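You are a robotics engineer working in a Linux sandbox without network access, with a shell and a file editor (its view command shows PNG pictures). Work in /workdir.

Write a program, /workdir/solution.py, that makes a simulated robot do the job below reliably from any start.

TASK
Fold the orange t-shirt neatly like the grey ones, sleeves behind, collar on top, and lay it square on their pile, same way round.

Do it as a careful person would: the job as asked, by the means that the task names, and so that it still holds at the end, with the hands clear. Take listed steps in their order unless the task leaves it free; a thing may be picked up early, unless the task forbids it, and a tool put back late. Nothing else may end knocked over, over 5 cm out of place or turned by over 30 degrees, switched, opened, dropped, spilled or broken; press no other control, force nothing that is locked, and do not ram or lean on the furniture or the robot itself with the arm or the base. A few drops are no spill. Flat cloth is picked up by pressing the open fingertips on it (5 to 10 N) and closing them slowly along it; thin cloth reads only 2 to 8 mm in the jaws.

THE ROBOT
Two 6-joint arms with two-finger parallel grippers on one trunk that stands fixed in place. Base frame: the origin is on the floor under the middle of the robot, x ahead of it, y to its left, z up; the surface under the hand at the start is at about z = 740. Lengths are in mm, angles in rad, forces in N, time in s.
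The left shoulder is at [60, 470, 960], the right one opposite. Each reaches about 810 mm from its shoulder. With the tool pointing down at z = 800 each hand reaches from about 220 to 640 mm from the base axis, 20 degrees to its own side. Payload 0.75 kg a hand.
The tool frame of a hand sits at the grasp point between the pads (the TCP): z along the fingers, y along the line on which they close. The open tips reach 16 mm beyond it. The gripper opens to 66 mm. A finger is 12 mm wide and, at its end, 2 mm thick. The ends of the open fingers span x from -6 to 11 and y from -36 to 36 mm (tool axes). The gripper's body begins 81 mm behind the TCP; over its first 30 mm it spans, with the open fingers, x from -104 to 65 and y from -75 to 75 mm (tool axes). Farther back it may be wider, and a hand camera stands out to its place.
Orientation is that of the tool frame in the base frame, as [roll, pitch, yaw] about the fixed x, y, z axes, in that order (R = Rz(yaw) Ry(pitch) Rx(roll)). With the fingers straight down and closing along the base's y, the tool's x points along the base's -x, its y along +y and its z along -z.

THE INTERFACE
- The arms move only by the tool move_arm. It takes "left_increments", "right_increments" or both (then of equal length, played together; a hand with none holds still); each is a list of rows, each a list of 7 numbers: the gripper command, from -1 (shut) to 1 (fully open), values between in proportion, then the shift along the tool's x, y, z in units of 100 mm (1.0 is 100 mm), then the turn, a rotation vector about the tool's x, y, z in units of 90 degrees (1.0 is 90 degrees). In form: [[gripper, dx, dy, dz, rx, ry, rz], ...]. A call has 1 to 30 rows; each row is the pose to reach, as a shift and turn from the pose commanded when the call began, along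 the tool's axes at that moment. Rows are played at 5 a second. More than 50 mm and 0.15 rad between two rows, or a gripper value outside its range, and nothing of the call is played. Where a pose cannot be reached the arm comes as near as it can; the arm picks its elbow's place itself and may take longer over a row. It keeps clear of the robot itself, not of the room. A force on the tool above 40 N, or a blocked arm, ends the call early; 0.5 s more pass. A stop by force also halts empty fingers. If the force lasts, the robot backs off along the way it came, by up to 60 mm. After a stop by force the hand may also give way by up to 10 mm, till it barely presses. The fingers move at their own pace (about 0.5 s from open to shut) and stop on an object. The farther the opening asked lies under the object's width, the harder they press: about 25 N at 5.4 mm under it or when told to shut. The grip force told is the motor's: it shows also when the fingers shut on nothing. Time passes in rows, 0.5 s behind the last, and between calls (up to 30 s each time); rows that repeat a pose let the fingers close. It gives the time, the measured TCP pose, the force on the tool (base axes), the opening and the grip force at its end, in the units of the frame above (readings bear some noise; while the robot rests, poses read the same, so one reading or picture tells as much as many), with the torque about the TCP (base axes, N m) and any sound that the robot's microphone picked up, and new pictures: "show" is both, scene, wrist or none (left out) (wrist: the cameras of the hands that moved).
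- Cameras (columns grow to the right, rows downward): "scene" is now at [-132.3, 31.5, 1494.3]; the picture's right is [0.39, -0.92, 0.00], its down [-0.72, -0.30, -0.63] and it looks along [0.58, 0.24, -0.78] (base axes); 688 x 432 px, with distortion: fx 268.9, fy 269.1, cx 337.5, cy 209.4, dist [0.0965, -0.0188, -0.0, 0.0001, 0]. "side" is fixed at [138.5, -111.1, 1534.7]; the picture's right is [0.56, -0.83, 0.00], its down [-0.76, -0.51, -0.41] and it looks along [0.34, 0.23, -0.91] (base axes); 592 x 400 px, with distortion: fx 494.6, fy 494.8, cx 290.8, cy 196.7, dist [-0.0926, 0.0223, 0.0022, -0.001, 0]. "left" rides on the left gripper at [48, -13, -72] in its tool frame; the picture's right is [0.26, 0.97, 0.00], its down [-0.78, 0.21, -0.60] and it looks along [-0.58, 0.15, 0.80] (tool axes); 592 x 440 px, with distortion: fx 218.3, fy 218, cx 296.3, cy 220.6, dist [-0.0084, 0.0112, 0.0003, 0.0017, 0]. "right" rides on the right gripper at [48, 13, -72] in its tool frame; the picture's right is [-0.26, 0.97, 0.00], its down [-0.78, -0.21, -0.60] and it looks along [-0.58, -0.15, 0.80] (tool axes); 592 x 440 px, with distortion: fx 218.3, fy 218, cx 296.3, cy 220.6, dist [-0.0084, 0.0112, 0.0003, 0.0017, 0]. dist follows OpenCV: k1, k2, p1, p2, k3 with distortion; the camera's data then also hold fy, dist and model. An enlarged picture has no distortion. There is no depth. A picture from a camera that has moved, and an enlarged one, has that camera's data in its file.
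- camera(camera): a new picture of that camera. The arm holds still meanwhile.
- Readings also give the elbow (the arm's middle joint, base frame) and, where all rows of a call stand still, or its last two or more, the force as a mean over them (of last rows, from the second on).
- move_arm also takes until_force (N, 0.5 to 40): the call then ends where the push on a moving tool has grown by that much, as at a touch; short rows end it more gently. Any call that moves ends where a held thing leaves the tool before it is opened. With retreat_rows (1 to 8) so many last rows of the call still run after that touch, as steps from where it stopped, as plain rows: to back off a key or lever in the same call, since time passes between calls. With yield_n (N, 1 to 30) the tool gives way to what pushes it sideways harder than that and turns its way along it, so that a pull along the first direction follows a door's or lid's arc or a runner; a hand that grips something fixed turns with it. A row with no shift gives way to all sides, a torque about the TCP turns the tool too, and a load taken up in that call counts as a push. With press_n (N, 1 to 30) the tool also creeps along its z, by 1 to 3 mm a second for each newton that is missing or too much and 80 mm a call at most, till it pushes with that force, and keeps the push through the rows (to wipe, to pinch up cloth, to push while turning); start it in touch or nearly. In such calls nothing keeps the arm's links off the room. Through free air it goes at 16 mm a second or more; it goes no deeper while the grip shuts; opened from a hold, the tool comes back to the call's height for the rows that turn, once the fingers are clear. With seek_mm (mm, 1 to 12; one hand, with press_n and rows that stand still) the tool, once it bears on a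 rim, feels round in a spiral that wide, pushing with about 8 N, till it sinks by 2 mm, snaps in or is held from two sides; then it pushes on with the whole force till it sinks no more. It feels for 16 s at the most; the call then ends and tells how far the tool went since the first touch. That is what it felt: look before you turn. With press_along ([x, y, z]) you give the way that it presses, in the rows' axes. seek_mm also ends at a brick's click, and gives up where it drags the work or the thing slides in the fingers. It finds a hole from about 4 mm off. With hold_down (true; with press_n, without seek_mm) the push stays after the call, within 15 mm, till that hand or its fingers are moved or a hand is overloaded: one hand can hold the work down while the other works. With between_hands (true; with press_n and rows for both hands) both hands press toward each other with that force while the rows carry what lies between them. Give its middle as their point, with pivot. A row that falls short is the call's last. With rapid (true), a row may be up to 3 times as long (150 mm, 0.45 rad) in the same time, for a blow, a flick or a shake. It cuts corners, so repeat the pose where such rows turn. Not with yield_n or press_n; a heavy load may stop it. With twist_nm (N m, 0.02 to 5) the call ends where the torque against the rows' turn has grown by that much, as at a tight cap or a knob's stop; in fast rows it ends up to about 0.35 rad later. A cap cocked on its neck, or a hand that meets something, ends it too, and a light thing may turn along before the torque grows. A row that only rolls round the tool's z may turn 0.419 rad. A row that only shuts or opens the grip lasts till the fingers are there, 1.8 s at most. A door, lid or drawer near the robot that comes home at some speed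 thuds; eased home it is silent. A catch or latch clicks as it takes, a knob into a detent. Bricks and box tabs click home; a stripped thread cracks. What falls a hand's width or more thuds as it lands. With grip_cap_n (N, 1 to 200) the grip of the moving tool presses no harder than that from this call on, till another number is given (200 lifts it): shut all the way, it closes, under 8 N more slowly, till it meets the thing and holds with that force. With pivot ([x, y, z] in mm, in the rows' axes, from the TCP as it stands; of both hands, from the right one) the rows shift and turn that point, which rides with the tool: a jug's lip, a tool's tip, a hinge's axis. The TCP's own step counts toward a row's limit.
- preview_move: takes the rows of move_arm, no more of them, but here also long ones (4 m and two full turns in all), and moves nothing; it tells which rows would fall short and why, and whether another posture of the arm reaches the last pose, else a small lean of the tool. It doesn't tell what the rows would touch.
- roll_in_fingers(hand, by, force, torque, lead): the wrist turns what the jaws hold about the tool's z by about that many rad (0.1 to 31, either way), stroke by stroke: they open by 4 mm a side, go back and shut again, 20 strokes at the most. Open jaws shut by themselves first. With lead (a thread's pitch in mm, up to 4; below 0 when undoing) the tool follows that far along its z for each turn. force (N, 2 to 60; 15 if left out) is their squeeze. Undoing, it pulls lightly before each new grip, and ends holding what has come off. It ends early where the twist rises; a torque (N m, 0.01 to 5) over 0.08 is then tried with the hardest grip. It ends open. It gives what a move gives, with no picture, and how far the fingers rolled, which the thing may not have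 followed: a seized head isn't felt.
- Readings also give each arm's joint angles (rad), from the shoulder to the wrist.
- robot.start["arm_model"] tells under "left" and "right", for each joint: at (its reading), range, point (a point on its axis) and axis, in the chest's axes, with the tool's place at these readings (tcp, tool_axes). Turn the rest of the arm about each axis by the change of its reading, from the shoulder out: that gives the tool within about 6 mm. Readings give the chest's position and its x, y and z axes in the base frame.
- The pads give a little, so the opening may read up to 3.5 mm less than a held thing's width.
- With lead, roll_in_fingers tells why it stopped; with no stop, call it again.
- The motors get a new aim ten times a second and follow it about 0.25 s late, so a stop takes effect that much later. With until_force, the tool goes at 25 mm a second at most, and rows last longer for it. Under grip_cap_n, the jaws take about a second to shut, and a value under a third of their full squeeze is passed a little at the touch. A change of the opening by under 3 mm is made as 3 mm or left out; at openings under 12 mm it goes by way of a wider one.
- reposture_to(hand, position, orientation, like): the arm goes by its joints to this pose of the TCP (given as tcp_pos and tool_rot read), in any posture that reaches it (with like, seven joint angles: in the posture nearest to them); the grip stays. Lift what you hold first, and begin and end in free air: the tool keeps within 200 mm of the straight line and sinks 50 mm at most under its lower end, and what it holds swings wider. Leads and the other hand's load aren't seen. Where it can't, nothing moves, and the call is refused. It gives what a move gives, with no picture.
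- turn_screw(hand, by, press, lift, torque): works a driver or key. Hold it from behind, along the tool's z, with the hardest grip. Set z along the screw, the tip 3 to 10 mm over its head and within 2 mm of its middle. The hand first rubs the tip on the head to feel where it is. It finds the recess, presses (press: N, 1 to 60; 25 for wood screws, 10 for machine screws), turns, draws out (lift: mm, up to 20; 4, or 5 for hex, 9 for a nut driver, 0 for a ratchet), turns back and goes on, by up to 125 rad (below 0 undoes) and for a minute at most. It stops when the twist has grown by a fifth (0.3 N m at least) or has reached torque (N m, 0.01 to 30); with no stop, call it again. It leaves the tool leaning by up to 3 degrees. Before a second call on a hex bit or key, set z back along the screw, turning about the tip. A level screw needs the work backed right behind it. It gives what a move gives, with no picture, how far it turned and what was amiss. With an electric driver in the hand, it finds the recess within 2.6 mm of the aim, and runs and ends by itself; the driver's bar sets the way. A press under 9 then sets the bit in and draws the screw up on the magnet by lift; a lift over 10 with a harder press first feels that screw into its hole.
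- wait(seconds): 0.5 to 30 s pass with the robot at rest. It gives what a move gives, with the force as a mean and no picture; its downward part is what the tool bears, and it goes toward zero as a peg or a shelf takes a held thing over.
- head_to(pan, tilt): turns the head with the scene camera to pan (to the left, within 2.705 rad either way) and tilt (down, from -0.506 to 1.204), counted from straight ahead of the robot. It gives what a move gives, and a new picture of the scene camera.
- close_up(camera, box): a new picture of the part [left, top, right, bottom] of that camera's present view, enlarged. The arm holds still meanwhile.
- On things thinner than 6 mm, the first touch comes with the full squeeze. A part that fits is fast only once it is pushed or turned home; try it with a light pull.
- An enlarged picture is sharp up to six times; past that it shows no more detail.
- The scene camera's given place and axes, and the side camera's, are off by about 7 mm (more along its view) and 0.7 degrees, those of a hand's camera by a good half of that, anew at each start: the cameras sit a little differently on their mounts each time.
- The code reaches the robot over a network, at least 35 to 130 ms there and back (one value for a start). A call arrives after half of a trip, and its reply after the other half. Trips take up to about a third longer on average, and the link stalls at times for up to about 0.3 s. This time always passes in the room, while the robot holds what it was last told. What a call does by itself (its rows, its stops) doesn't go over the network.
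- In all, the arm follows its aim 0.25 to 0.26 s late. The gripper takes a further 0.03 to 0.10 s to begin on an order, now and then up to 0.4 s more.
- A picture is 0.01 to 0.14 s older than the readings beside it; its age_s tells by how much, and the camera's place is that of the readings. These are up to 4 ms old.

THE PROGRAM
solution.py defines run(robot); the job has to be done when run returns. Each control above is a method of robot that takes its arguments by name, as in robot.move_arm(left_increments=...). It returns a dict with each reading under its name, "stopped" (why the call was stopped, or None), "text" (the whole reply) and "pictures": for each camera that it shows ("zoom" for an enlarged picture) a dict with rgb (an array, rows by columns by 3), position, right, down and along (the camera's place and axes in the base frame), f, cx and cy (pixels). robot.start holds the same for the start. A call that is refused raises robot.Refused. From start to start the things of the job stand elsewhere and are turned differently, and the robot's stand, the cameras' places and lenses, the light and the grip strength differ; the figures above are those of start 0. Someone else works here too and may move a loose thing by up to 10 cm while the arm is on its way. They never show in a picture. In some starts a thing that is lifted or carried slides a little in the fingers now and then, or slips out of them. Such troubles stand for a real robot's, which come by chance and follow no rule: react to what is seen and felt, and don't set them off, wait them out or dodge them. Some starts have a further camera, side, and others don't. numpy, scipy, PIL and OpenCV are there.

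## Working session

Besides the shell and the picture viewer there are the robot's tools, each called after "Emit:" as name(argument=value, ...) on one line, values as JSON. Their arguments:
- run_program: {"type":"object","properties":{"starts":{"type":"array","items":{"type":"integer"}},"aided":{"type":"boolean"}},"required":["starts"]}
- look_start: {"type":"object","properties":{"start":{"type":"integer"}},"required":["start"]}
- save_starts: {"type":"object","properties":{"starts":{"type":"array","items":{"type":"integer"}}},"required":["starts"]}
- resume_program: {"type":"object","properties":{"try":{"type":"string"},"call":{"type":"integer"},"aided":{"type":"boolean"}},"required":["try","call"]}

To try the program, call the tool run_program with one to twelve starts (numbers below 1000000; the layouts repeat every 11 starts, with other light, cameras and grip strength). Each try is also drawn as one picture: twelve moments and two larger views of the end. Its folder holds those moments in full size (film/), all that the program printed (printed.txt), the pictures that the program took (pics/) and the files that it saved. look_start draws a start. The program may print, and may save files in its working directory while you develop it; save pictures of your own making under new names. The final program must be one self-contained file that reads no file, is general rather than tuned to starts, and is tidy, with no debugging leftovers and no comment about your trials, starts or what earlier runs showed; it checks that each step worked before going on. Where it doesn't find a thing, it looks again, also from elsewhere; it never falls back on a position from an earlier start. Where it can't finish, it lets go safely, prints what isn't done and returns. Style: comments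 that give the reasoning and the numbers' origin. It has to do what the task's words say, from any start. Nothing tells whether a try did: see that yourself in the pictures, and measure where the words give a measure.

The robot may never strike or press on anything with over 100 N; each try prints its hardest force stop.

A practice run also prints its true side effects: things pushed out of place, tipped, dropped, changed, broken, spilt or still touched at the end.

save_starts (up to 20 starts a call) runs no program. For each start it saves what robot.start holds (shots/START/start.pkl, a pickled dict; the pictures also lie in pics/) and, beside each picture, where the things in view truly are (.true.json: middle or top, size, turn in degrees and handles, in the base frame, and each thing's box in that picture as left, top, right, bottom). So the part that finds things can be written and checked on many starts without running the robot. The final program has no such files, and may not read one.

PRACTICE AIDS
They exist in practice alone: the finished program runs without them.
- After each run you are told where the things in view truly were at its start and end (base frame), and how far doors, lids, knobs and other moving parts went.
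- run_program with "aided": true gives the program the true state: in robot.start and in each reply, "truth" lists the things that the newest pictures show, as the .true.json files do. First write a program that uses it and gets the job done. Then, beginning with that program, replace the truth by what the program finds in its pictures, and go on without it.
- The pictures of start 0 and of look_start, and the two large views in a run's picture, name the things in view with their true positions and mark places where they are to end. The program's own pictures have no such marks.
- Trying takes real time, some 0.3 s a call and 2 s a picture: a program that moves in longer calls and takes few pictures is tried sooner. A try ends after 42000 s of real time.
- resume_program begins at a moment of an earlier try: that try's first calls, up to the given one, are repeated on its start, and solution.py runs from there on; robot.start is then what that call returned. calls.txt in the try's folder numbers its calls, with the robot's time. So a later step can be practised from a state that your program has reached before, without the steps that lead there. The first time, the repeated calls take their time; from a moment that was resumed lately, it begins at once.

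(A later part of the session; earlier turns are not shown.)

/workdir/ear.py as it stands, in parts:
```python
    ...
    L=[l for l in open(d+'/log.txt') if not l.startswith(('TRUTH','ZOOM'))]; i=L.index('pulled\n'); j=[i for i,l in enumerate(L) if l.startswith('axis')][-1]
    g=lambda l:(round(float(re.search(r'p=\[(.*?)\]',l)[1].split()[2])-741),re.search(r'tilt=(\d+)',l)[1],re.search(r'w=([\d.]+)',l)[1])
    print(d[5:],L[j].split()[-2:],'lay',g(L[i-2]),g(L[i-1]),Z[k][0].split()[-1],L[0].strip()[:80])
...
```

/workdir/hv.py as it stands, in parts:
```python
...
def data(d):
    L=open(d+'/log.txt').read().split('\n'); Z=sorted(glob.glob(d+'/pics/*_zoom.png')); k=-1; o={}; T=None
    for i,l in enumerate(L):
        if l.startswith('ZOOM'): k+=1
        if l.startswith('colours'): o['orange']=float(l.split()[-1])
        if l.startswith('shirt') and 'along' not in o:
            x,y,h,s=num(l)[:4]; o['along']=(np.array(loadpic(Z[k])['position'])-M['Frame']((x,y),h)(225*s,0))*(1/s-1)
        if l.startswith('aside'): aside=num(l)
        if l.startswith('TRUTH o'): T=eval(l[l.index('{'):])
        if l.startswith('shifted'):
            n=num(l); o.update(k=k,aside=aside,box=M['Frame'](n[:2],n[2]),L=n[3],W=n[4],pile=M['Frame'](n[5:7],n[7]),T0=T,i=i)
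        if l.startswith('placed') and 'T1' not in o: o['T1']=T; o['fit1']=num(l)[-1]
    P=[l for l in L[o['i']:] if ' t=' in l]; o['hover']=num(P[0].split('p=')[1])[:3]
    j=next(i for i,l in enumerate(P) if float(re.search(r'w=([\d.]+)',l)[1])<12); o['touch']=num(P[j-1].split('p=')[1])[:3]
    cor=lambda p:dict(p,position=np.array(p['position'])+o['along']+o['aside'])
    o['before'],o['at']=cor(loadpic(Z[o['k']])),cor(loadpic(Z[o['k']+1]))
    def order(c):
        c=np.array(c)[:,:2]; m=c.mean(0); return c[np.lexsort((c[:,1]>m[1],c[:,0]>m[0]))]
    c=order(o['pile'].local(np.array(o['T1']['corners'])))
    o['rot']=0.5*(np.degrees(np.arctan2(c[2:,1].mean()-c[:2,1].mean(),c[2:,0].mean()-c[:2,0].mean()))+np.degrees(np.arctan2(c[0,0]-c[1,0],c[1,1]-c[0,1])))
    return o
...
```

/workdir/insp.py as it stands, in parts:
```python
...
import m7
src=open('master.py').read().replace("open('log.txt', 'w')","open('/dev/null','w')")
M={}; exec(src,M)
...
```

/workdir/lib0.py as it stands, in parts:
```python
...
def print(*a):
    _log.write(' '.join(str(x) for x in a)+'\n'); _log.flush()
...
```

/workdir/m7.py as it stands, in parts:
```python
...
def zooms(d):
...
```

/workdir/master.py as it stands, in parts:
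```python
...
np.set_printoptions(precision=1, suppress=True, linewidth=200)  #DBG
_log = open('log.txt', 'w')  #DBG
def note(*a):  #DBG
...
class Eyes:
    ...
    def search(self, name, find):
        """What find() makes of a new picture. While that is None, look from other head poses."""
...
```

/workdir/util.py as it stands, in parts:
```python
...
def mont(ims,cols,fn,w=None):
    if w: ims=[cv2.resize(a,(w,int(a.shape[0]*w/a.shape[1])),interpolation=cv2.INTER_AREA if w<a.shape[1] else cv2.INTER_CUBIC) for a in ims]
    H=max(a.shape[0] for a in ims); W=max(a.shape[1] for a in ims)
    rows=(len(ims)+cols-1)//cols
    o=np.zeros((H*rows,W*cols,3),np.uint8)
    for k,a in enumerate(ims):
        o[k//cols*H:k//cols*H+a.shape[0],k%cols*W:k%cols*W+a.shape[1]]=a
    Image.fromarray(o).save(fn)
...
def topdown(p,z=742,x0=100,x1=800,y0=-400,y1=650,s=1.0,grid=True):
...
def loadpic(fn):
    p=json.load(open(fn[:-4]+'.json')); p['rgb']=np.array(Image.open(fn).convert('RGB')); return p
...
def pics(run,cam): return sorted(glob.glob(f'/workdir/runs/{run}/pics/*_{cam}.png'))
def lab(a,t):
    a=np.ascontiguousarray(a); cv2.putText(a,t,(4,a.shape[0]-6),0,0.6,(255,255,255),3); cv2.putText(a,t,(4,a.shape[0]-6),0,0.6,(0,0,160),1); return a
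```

View /workdir/tmp/a.png

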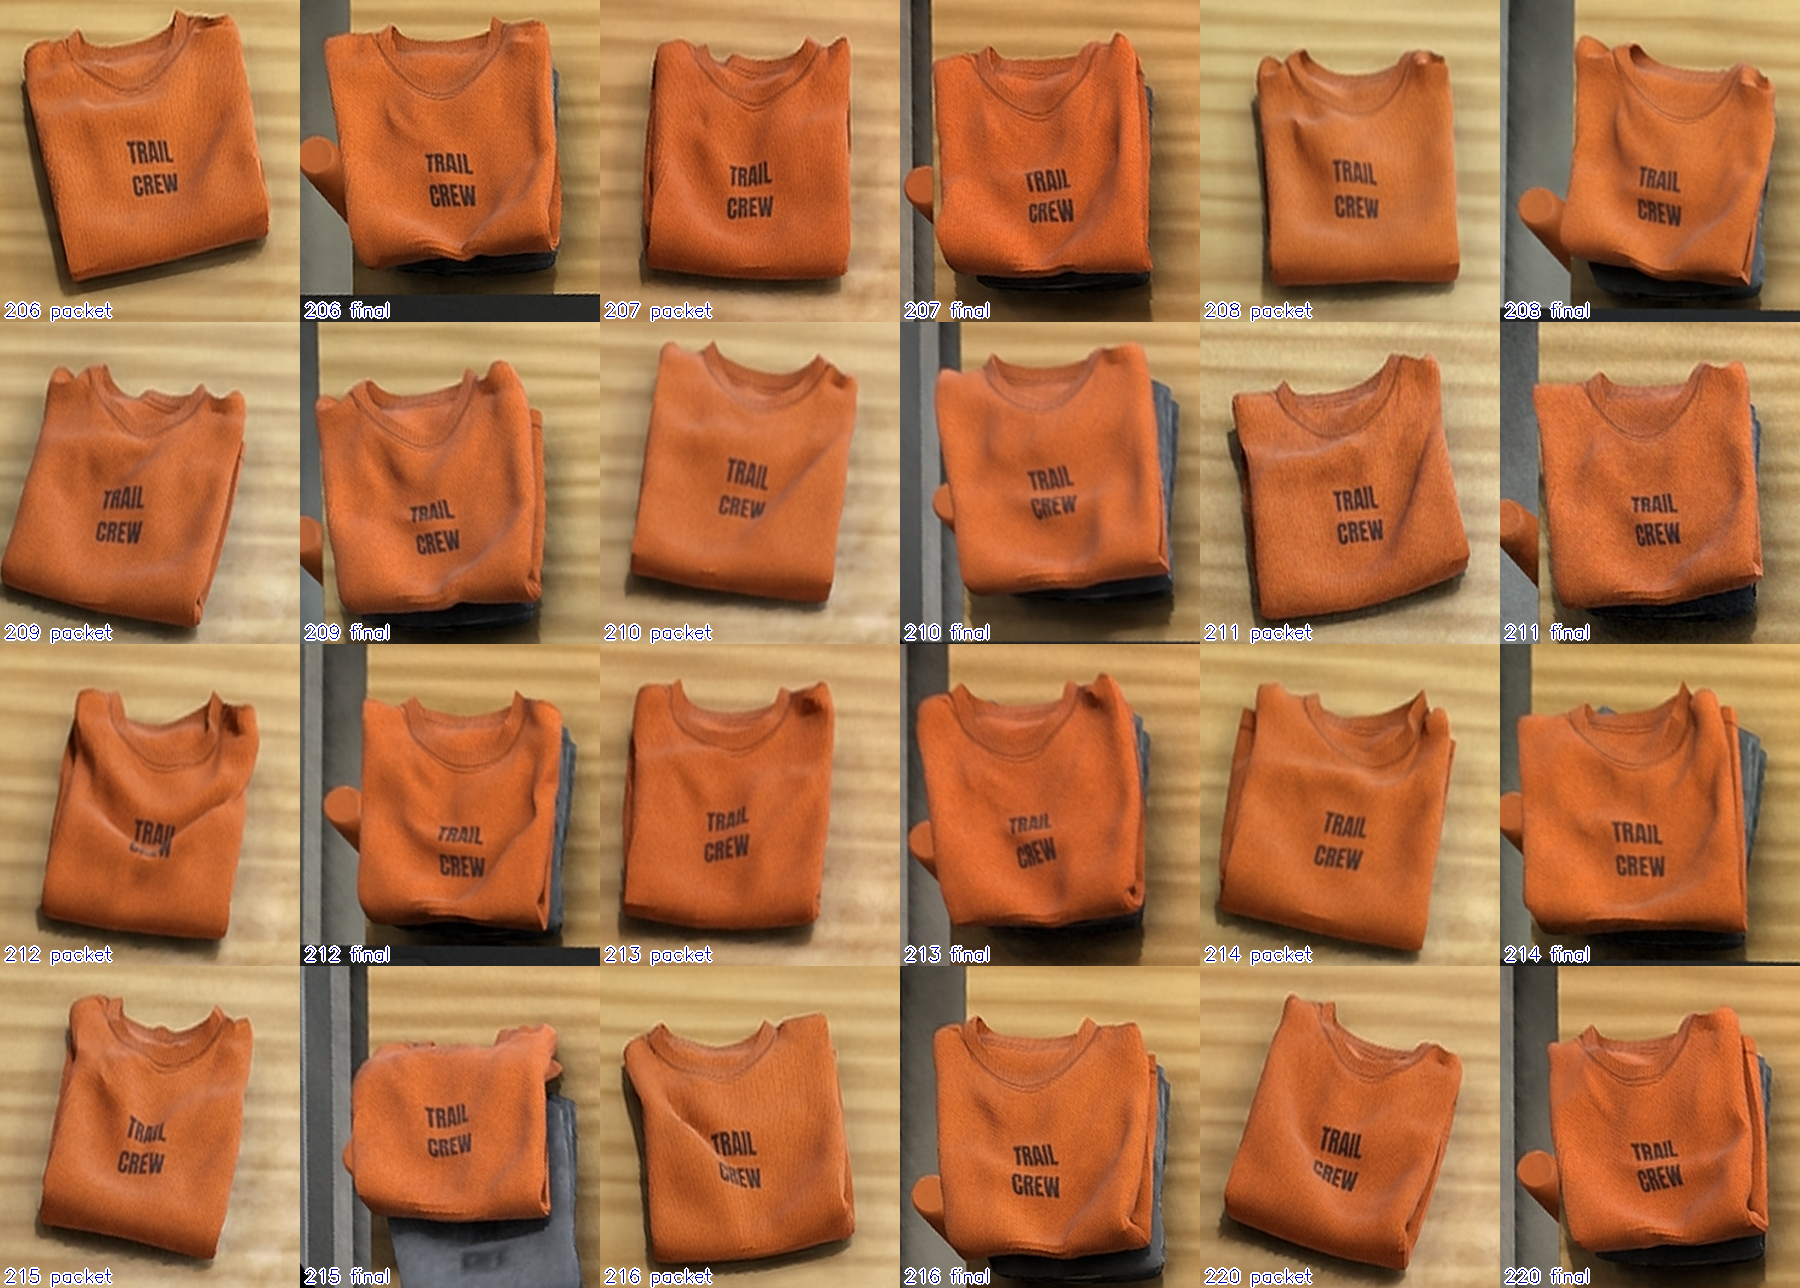

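View /workdir/tmp/b.png

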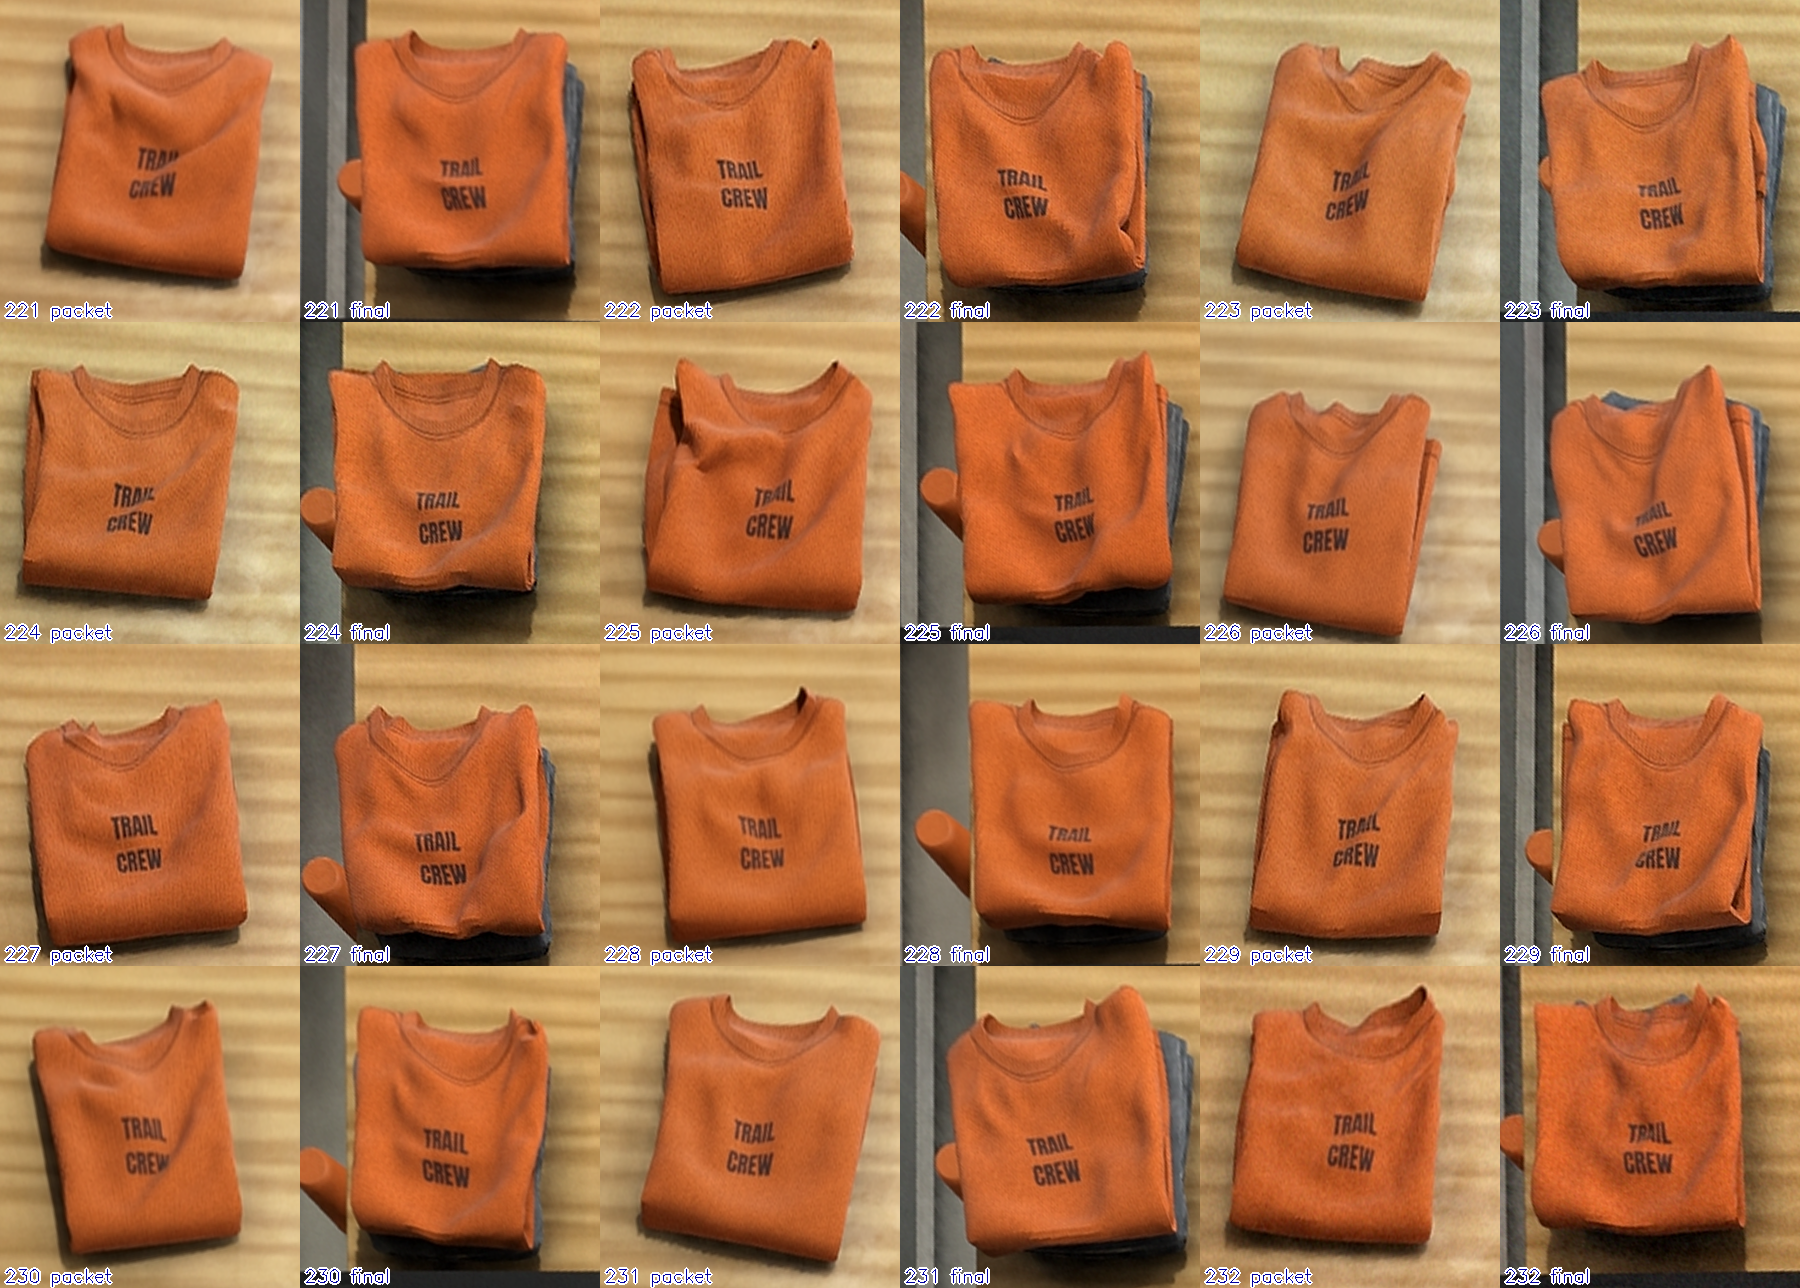

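```bash
cd /workdir && cat rot.py; for r in 035 036 037 038 039; do head -1 runs/${r}_start215/log.txt | cut -c1-200; done; python3 rot.py 034 045 2>&1 | tail -40; cat res.py
```

```text
import sys,re,glob,numpy as np
def order(c):
    c=np.array(c)[:,:2]; m=c.mean(0); return c[np.lexsort((c[:,1]>m[1],c[:,0]>m[0]))]
for run in sys.argv[1].split(','):
  for d in sorted(glob.glob(f'runs/{run}_start*')):
    o=None; sh=None; G=[]; pin=None
    for l in open(d+'/log.txt'):
        if l.startswith('TRUTH orange'): o=eval(l[l.index('{'):])
        elif l.startswith('TRUTH'): G.append(eval(l[l.index('{'):]))
        elif l.startswith('shifted'): sh=(o,[list(map(float,m)) for m in re.findall(r'F\((-?\d+),(-?\d+),(-?[\d.]+)\)',l)],float(re.search(r'(\d+)x',l)[1]),max(G[-2:],key=lambda t:t['centre'][2]))
        elif l.startswith('   pinched at'): pin=list(map(float,l.split()[2:]))
    if not sh or not pin: continue
    o0,(fb,fp),L,g=sh
    a=np.radians(g['yaw']+90); R=np.array([[np.cos(a),np.sin(a)],[-np.sin(a),np.cos(a)]])
    loc=lambda p:((np.array(p)[...,:2]-g['centre'][:2])@R.T)
    c0=order(loc(o0['corners'])); c1=order(loc(o['corners']))
    hd=lambda c:np.degrees(np.arctan2(c[2:,1].mean()-c[:2,1].mean(),c[2:,0].mean()-c[:2,0].mean()))
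    ne=lambda c:np.degrees(np.arctan2(c[0,0]-c[1,0],c[1,1]-c[0,1]))
    h=np.radians(fb[2]); P=loc(np.array(fb[:2])+np.array([np.cos(h),np.sin(h)])*(pin[0]-L/2)+np.array([-np.sin(h),np.cos(h)])*pin[1]); pe=loc(fp[:2])
    print(d[-3:],f"before: axis {hd(c0):5.1f} edge {ne(c0):5.1f} fit {fb[2]-fp[2]:5.1f} near_v {c0[:2,1].mean():4.0f} com_v {loc(o0['centre'])[1]:4.0f} pinch_v {P[1]:4.0f} (v {pin[1]:3.0f}, d {pin[0]:3.0f}) pile_err {pe.round()} | after: axis {hd(c1):5.1f} edge {ne(c1):5.1f} near_v {c1[:2,1].mean():4.0f} com_v {loc(o['centre'])[1]:4.0f} near_u {c1[:2,0].mean():4.0f}")
{'STAGED': 1}
{'PROFILE': ((0.2, 68), (0.4, 82), (0.6, 88), (0.78, 74), (0.92, 45), (1, 18))}
{'PROFILE': ((0.2, 62), (0.35, 80), (0.5, 105), (0.65, 105), (0.8, 80), (0.92, 48), (1, 18))}
{'PV': -10}
{'PV': -20}
206 before: axis   0.2 edge   1.5 fit   1.4 near_v   -5 com_v   -5 pinch_v  -12 (v  -3, d  29) pile_err [-6. -7.] | after: axis   0.2 edge   1.6 near_v    0 com_v    0 near_u -115
207 before: axis  -2.0 edge  -4.0 fit  -3.9 near_v   -2 com_v   -5 pinch_v    1 (v  -1, d  31) pile_err [-1. -3.] | after: axis   0.1 edge  -2.4 near_v   -6 com_v   -8 near_u -109
208 before: axis   1.2 edge  -0.0 fit   0.6 near_v   -9 com_v   -5 pinch_v  -13 (v  -2, d  33) pile_err [-0. -3.] | after: axis  -6.9 edge  -8.3 near_v    5 com_v   -4 near_u -101
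209 before: axis  -0.8 edge  -1.2 fit  -0.1 near_v   -0 com_v   -6 pinch_v   -3 (v  -3, d  30) pile_err [-12.  -2.] | after: axis   0.5 edge  -1.4 near_v   -7 com_v  -13 near_u -105
210 before: axis   1.1 edge   0.7 fit   0.3 near_v   -2 com_v   -1 pinch_v    4 (v  -0, d  32) pile_err [-9. -1.] | after: axis   4.3 edge   5.6 near_v    0 com_v    7 near_u -112
211 before: axis   2.5 edge   5.1 fit   3.2 near_v   -5 com_v   -3 pinch_v  -11 (v  -3, d  27) pile_err [-5. -5.] | after: axis   2.7 edge   3.8 near_v   -6 com_v   -3 near_u -105
212 before: axis  -0.4 edge  -1.7 fit   0.4 near_v    6 com_v    5 pinch_v    7 (v  -2, d  31) pile_err [0. 2.] | after: axis  -4.3 edge  -4.1 near_v    5 com_v   -2 near_u -114
213 before: axis   1.3 edge   0.9 fit   2.3 near_v   -9 com_v  -11 pinch_v  -20 (v  -3, d  30) pile_err [ -4. -10.] | after: axis   2.4 edge   1.5 near_v   -2 com_v   -3 near_u -120
214 before: axis   1.5 edge  -1.4 fit  -0.6 near_v  -16 com_v  -14 pinch_v   -7 (v  -3, d  32) pile_err [6. 5.] | after: axis   5.4 edge   2.9 near_v   -3 com_v    8 near_u -111
215 before: axis  -0.2 edge  -3.1 fit  -2.2 near_v   -1 com_v   -3 pinch_v    6 (v  -1, d  31) pile_err [-10.   1.] | after: axis   3.3 edge  -1.0 near_v    1 com_v    5 near_u -109
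216 before: axis   0.4 edge   0.3 fit  -0.2 near_v   -8 com_v  -10 pinch_v   -9 (v  -3, d  31) pile_err [2. 1.] | after: axis   0.3 edge   0.8 near_v   11 com_v   10 near_u  -94
220 before: axis   0.9 edge  -0.7 fit  -1.8 near_v   -6 com_v   -6 pinch_v   -3 (v  -3, d  32) pile_err [-10.  -0.] | after: axis   5.0 edge   3.6 near_v   -7 com_v   -1 near_u -111
"""res.py TRY code 'dict' : writes solution.py for a resume"""
import sys,re
t,fr,v=sys.argv[1:4]
L=open(f'runs/{t}/log.txt').read().split('\n')
g=lambda p:[l for l in L if l.startswith(p)]
m=re.search(r'F\((-?\d+),(-?\d+),(-?[\d.]+)\) ([\d.]+)',g('shirt')[0])
R=dict(v=eval('dict('+v+')'),orange=float(g('colours')[0].split()[-1]),shirt=[float(a) for a in m.groups()],
       aside=[float(a) for a in re.findall(r'-?[\d.]+',g('aside')[-2])])
C={'fold':"job.look(6); job.fold_over(); job.is_halved(); job.debug('end')",
   'foldall':"job.look(6); job.fold_over(); job.is_halved(); job.until('p', job.is_on_pile, job.put_on_pile); job.smooth(); job.look(54); job.debug('end')",
   'pile':"job.is_halved(); job.until('p', job.is_on_pile, job.put_on_pile); job.smooth(); job.look(54); job.debug('end')"}
R['from']=C.get(fr,fr)
s=open('master.py').read(); s=re.sub(r'(?m)^RES = .*$',lambda m:'RES = '+repr(R),s); s=re.sub(r'(?m)^VARS = .*$','VARS = {}',s); open('solution.py','w').write(s)
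```

```bash
cd /workdir && python3 rot.py 045 | cut -c1-190; python3 rot.py 031,032 | cut -c1-190; python3 - <<'E'
import m7,re
from util import *
Z=m7.zooms('runs/035_start215'); ims=[]
for l,f,c in Z:
    if l.startswith(('stage','placed')):
        p=loadpic(f); a=topdown(p,z=790,x0=200,x1=800,y0=280,y1=680,s=0.85,grid=True); ims.append(lab(a,l[:6]))
mont(ims,len(ims),'tmp/a.png')
E
```

```text
221 before: axis  -0.1 edge   0.1 fit  -1.3 near_v  -12 com_v  -12 pinch_v  -10 (v   1, d  25) pile_err [-1. -3.] | after: axis  -1.8 edge  -0.8 near_v    3 com_v    1 near_u -113
222 before: axis   3.2 edge   5.2 fit   4.1 near_v   -3 com_v    4 pinch_v    0 (v  -5, d  26) pile_err [-3.  3.] | after: axis   0.7 edge   3.4 near_v   -1 com_v    4 near_u -114
223 before: axis  -0.0 edge  -0.7 fit  -0.4 near_v    7 com_v    4 pinch_v   10 (v   1, d  26) pile_err [-4. -3.] | after: axis   7.0 edge   1.8 near_v   -1 com_v    4 near_u -110
224 before: axis  -1.4 edge  -0.8 fit  -0.6 near_v  -13 com_v  -17 pinch_v  -16 (v   0, d  34) pile_err [ 3. -7.] | after: axis  -0.6 edge  -3.7 near_v    1 com_v   -8 near_u -118
225 before: axis   0.3 edge  -0.4 fit  -1.6 near_v    3 com_v   -0 pinch_v    8 (v  -0, d  28) pile_err [-10.   1.] | after: axis   5.4 edge   8.8 near_v   -2 com_v    3 near_u -103
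226 before: axis   0.4 edge  -1.0 fit  -2.4 near_v   -4 com_v   -8 pinch_v    4 (v  -0, d  28) pile_err [-5.  2.] | after: axis   6.3 edge   3.4 near_v  -10 com_v   -7 near_u -126
227 before: axis  -0.1 edge   0.1 fit  -0.4 near_v  -15 com_v  -16 pinch_v  -17 (v  -1, d  28) pile_err [ 2. -8.] | after: axis   1.0 edge  -3.7 near_v   -2 com_v   -3 near_u  -99
228 before: axis   0.4 edge  -1.2 fit   0.7 near_v   -0 com_v   -0 pinch_v   -7 (v  -3, d  29) pile_err [-6. -5.] | after: axis  -3.9 edge  -5.6 near_v   -1 com_v   -6 near_u -110
229 before: axis  -3.1 edge   0.9 fit  -1.1 near_v   -4 com_v   -7 pinch_v   -7 (v   3, d  31) pile_err [-1. -5.] | after: axis  -5.5 edge  -3.7 near_v    9 com_v   -2 near_u -104
230 before: axis   2.5 edge   1.5 fit   0.8 near_v   -7 com_v   -3 pinch_v   -7 (v  -2, d  29) pile_err [-3. -5.] | after: axis  -3.7 edge  -6.5 near_v   -3 com_v  -10 near_u -108
231 before: axis   0.1 edge  -3.0 fit  -0.3 near_v  -14 com_v  -18 pinch_v  -11 (v  -1, d  29) pile_err [-7.  3.] | after: axis   4.7 edge   1.9 near_v   12 com_v   17 near_u -111
232 before: axis   1.0 edge   1.3 fit  -0.8 near_v   -5 com_v   -6 pinch_v   -7 (v  -1, d  31) pile_err [-13.  -7.] | after: axis  -3.1 edge  -3.0 near_v   -6 com_v  -13 near_u -122
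192 before: axis  -0.7 edge  -0.5 fit   0.5 near_v   -6 com_v   -6 pinch_v    3 (v  -3, d  33) pile_err [-0.  2.] | after: axis   0.9 edge   1.3 near_v   -7 com_v   -3 near_u -108
194 before: axis  -2.1 edge  -1.4 fit  -0.4 near_v   -8 com_v  -11 pinch_v  -16 (v  -3, d  28) pile_err [-6. -7.] | after: axis  -6.7 edge  -4.3 near_v    7 com_v   -5 near_u -104
195 before: axis  -0.9 edge   3.4 fit   0.0 near_v   -5 com_v   -5 pinch_v  -10 (v  -3, d  26) pile_err [-7. -8.] | after: axis  -0.6 edge   2.4 near_v   -7 com_v   -7 near_u -113
196 before: axis  -3.4 edge  -1.1 fit  -0.1 near_v    2 com_v   -4 pinch_v   -4 (v  -1, d  29) pile_err [-7. -3.] | after: axis   0.2 edge   2.4 near_v   -1 com_v   -3 near_u -100
197 before: axis   1.8 edge   2.8 fit   2.8 near_v    0 com_v    3 pinch_v   -3 (v  -2, d  26) pile_err [-5. -4.] | after: axis  -0.0 edge  -0.7 near_v   -0 com_v    0 near_u -114
198 before: axis  -2.4 edge  -0.4 fit   0.7 near_v  -12 com_v  -17 pinch_v  -15 (v  -1, d  32) pile_err [-7. -7.] | after: axis  -2.5 edge  -2.4 near_v   -6 com_v  -12 near_u -116
199 before: axis   0.4 edge   0.4 fit   0.1 near_v  -11 com_v   -8 pinch_v   -0 (v  -1, d  34) pile_err [-4. -2.] | after: axis   0.1 edge  -1.8 near_v   -4 com_v   -3 near_u -110
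200 before: axis   3.5 edge   1.0 fit   2.8 near_v   -9 com_v   -1 pinch_v   -3 (v  -3, d  31) pile_err [-2.  0.] | after: axis   0.4 edge   1.7 near_v    5 com_v   14 near_u -108
201 before: axis  -0.9 edge  -2.8 fit  -1.6 near_v    3 com_v    3 pinch_v    8 (v  -3, d  24) pile_err [-10.   0.] | after: axis   3.6 edge   3.8 near_v   -5 com_v    3 near_u -107
202 before: axis   0.6 edge   0.3 fit   2.0 near_v  -11 com_v  -11 pinch_v  -26 (v  -3, d  28) pile_err [ -4. -11.] | after: axis  -3.8 edge  -2.4 near_v    5 com_v    4 near_u -111
203 before: axis  -1.3 edge   1.9 fit  -1.0 near_v    2 com_v   -2 pinch_v    3 (v  -2, d  26) pile_err [-15.  -0.] | after: axis   1.0 edge   3.8 near_v    0 com_v   -1 near_u -114
204 before: axis   0.5 edge   0.1 fit  -0.2 near_v    2 com_v   -2 pinch_v    4 (v  -1, d  32) pile_err [-15.  -2.] | after: axis  -4.5 edge  -1.3 near_v   -1 com_v   -9 near_u -111
205 before: axis   4.0 edge   0.0 fit   4.1 near_v  -21 com_v  -15 pinch_v  -24 (v  -3, d  25) pile_err [-6. -4.] | after: axis  -5.7 edge  -7.3 near_v   13 com_v    2 near_u -106
```

View /workdir/tmp/a.png

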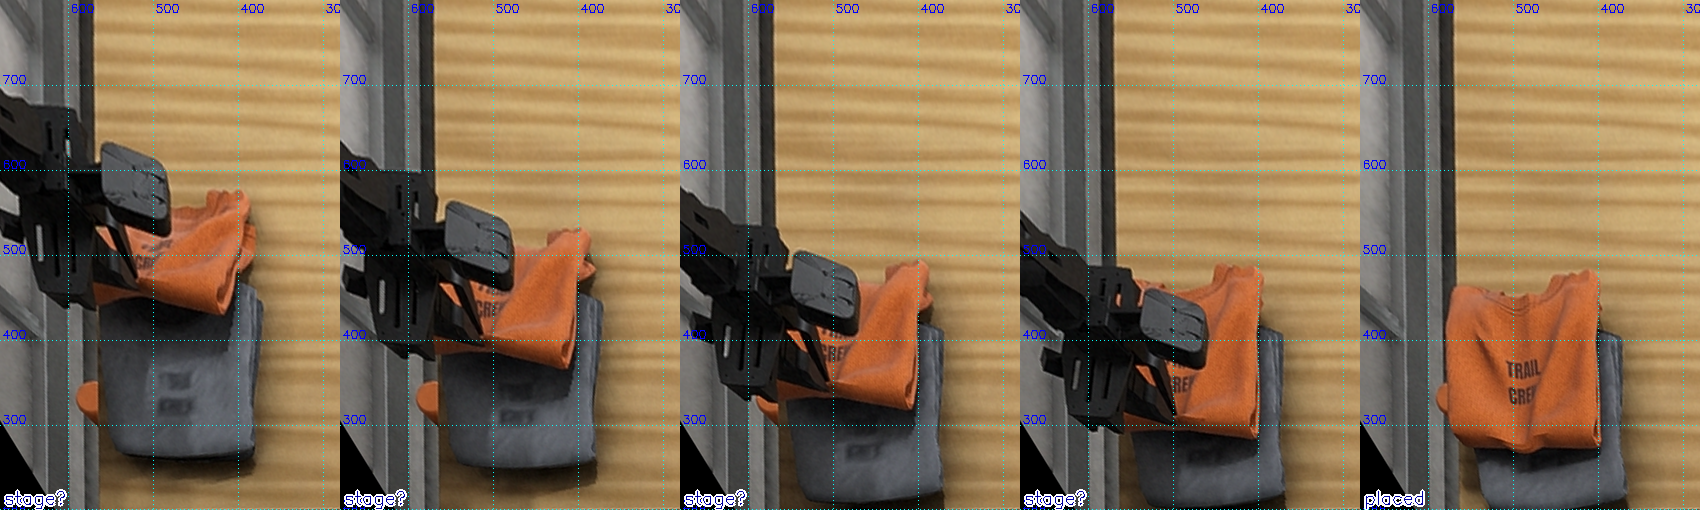

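```bash
cd /workdir && python3 - <<'E'
from util import *
ims=[]
for s in (223,226,228,230):
    d=f'045_start{s}'
    L=pics(d,'left')[-2:]
    for f in L:
        p=loadpic(f); ims.append(lab(p['rgb'].copy(),f'{s} '+f[-12:]))
mont(ims,4,'tmp/a.png',450)
E
ls *.py | tr '\n' ' '; ls runs | cut -c1-3 | uniq -c | tail -25 | tr '\n' ' '
```

```text
col.py col2.py cw.py dev.py e.py e1.py e2.py e3.py ear.py ed.py exp.py fake.py fake3.py fake4.py fake5.py fake6.py fake7.py fin.py fv.py hm.py hv.py insp.py lib0.py lif.py m1.py m2.py m3.py m4.py m5.py m6.py m7.py m_032.py master.py master_034.py res.py rot.py rv.py setv.py slv.py solution.py t.py t1.py t2.py t3.py t4.py t5.py tops.py util.py v2.py v3.py v4.py v5.py v6.py v6_019.py v6_020.py v7.py wid.py x1.py x2.py x9.py      12 020      12 022       1 023       1 024       1 025       1 026       1 027       1 028       1 029       1 030       1 031      12 032       1 033      12 034       1 035       1 036       1 037       1 038       1 039       1 040       1 041       1 042       1 043       1 044      12 045 
```

View /workdir/tmp/a.png

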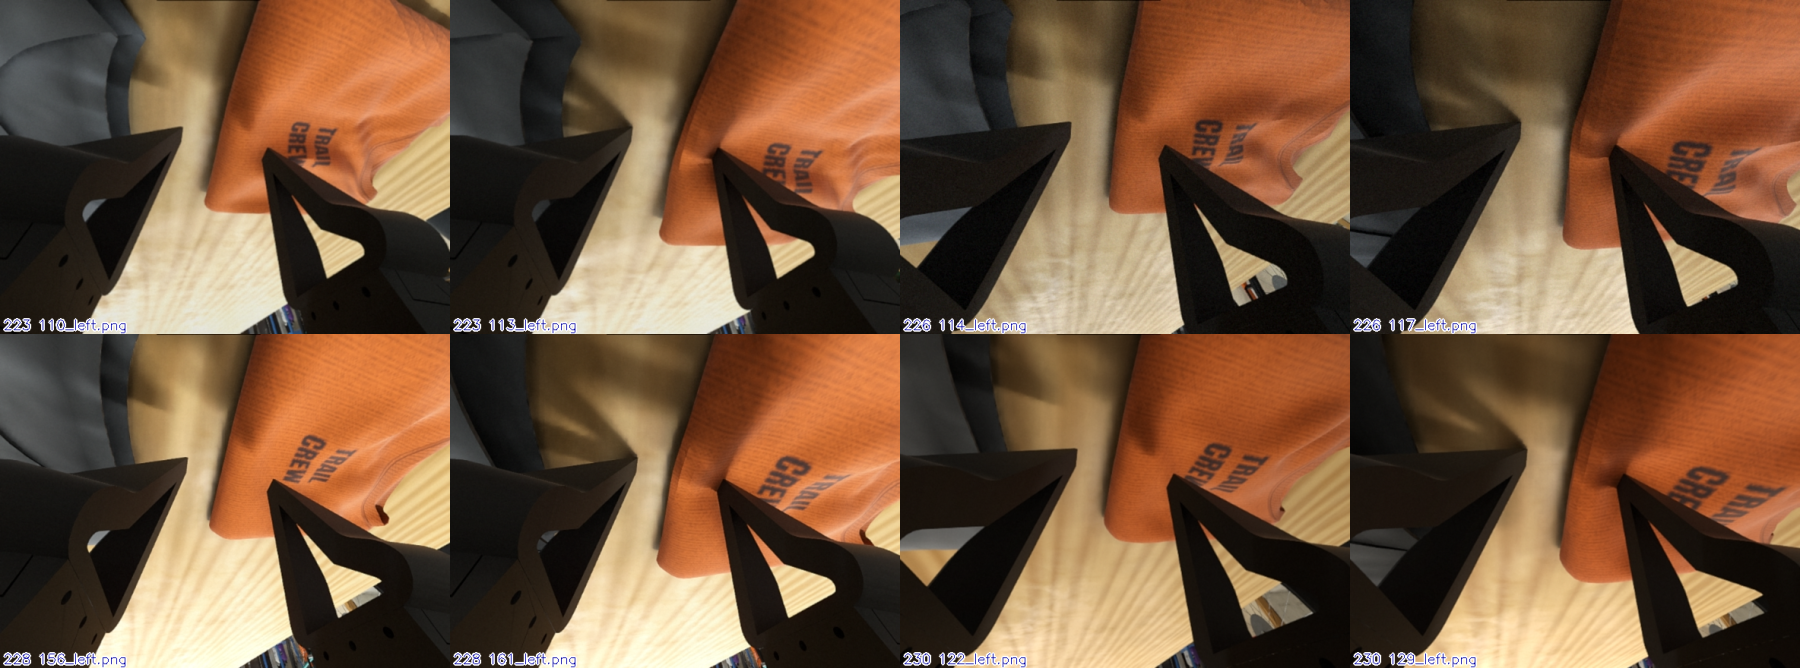

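```bash
cd /workdir && cat > tip.py <<'E'
import sys,re,glob,pickle
from util import *
src=open('master.py').read().replace("open('log.txt', 'w')","open('/dev/null','w')")
M={}; exec(src,M)
def order(c):
    c=np.array(c)[:,:2]; m=c.mean(0); return c[np.lexsort((c[:,1]>m[1],c[:,0]>m[0]))]
D=[]
for run in sys.argv[1].split(','):
  for d in sorted(glob.glob(f'runs/{run}_start*')):
    Z=sorted(glob.glob(d+'/pics/*_zoom.png')); i=-1; r=dict(d=d); G=[]; o=None; done=False
    for l in open(d+'/log.txt'):
        if l.startswith('ZOOM'): i+=1
        elif l.startswith('TRUTH orange'): o=eval(l[l.index('{'):])
        elif l.startswith('TRUTH'): G.append(eval(l[l.index('{'):]))
        elif l.startswith('colours'): r['orange']=float(l.split()[-1])
        elif l.startswith('shirt') and 'scale' not in r:
            m=re.search(r'F\((-?\d+),(-?\d+),(-?[\d.]+)\) ([\d.]+)',l); r['shirt0']=[float(a) for a in m.groups()]; r['scale']=1
        elif l.startswith('aside') and not done: r['aside']=[float(a) for a in re.findall(r'-?[\d.]+',l)]
        elif l.startswith('shifted') and not done:
            r.update(o0=o,zs=Z[i],F=[list(map(float,m)) for m in re.findall(r'F\((-?\d+),(-?\d+),(-?[\d.]+)\)',l)],L=float(re.search(r'(\d+)x',l)[1]),g=max(G[-2:],key=lambda t:t['centre'][2]))
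        elif l.startswith('hover') and 'zs' in r and not done:
            r['hp']=[float(a) for a in re.search(r'p=\[(.*?)\]',l)[1].split()]; r['w']=float(re.search(r'w=([\d.]+)',l)[1])
        elif l.startswith('   changed') and 'zs' in r and not done: r['zh']=Z[i]
        elif l.startswith('   pinched at') and not done: r['pin']=list(map(float,l.split()[2:])); done=True
        elif l.startswith('placed') and done and 'o1' not in r: r['o1']=o; r['zp']=Z[i]; r['g1']=max(G[-2:],key=lambda t:t['centre'][2])
    if 'o1' in r and 'zh' in r: D.append(r)
pickle.dump(D,open('tmp/tip.pkl','wb')); print(len(D))
ims=[]
for r in D[-24:]:
    p=loadpic(r['zh']); x,y,z=r['hp']
    a=topdown(p,z=z,x0=x-60,x1=x+60,y0=y-60,y1=y+60,s=2.4,grid=False); a[144,::6]=255; a[::6,144]=255
    ims.append(lab(a,r['d'][-3:]))
mont(ims,6,'tmp/a.png')
E
python3 tip.py 019,020,022,031,032,034,045
```

```text
73
```

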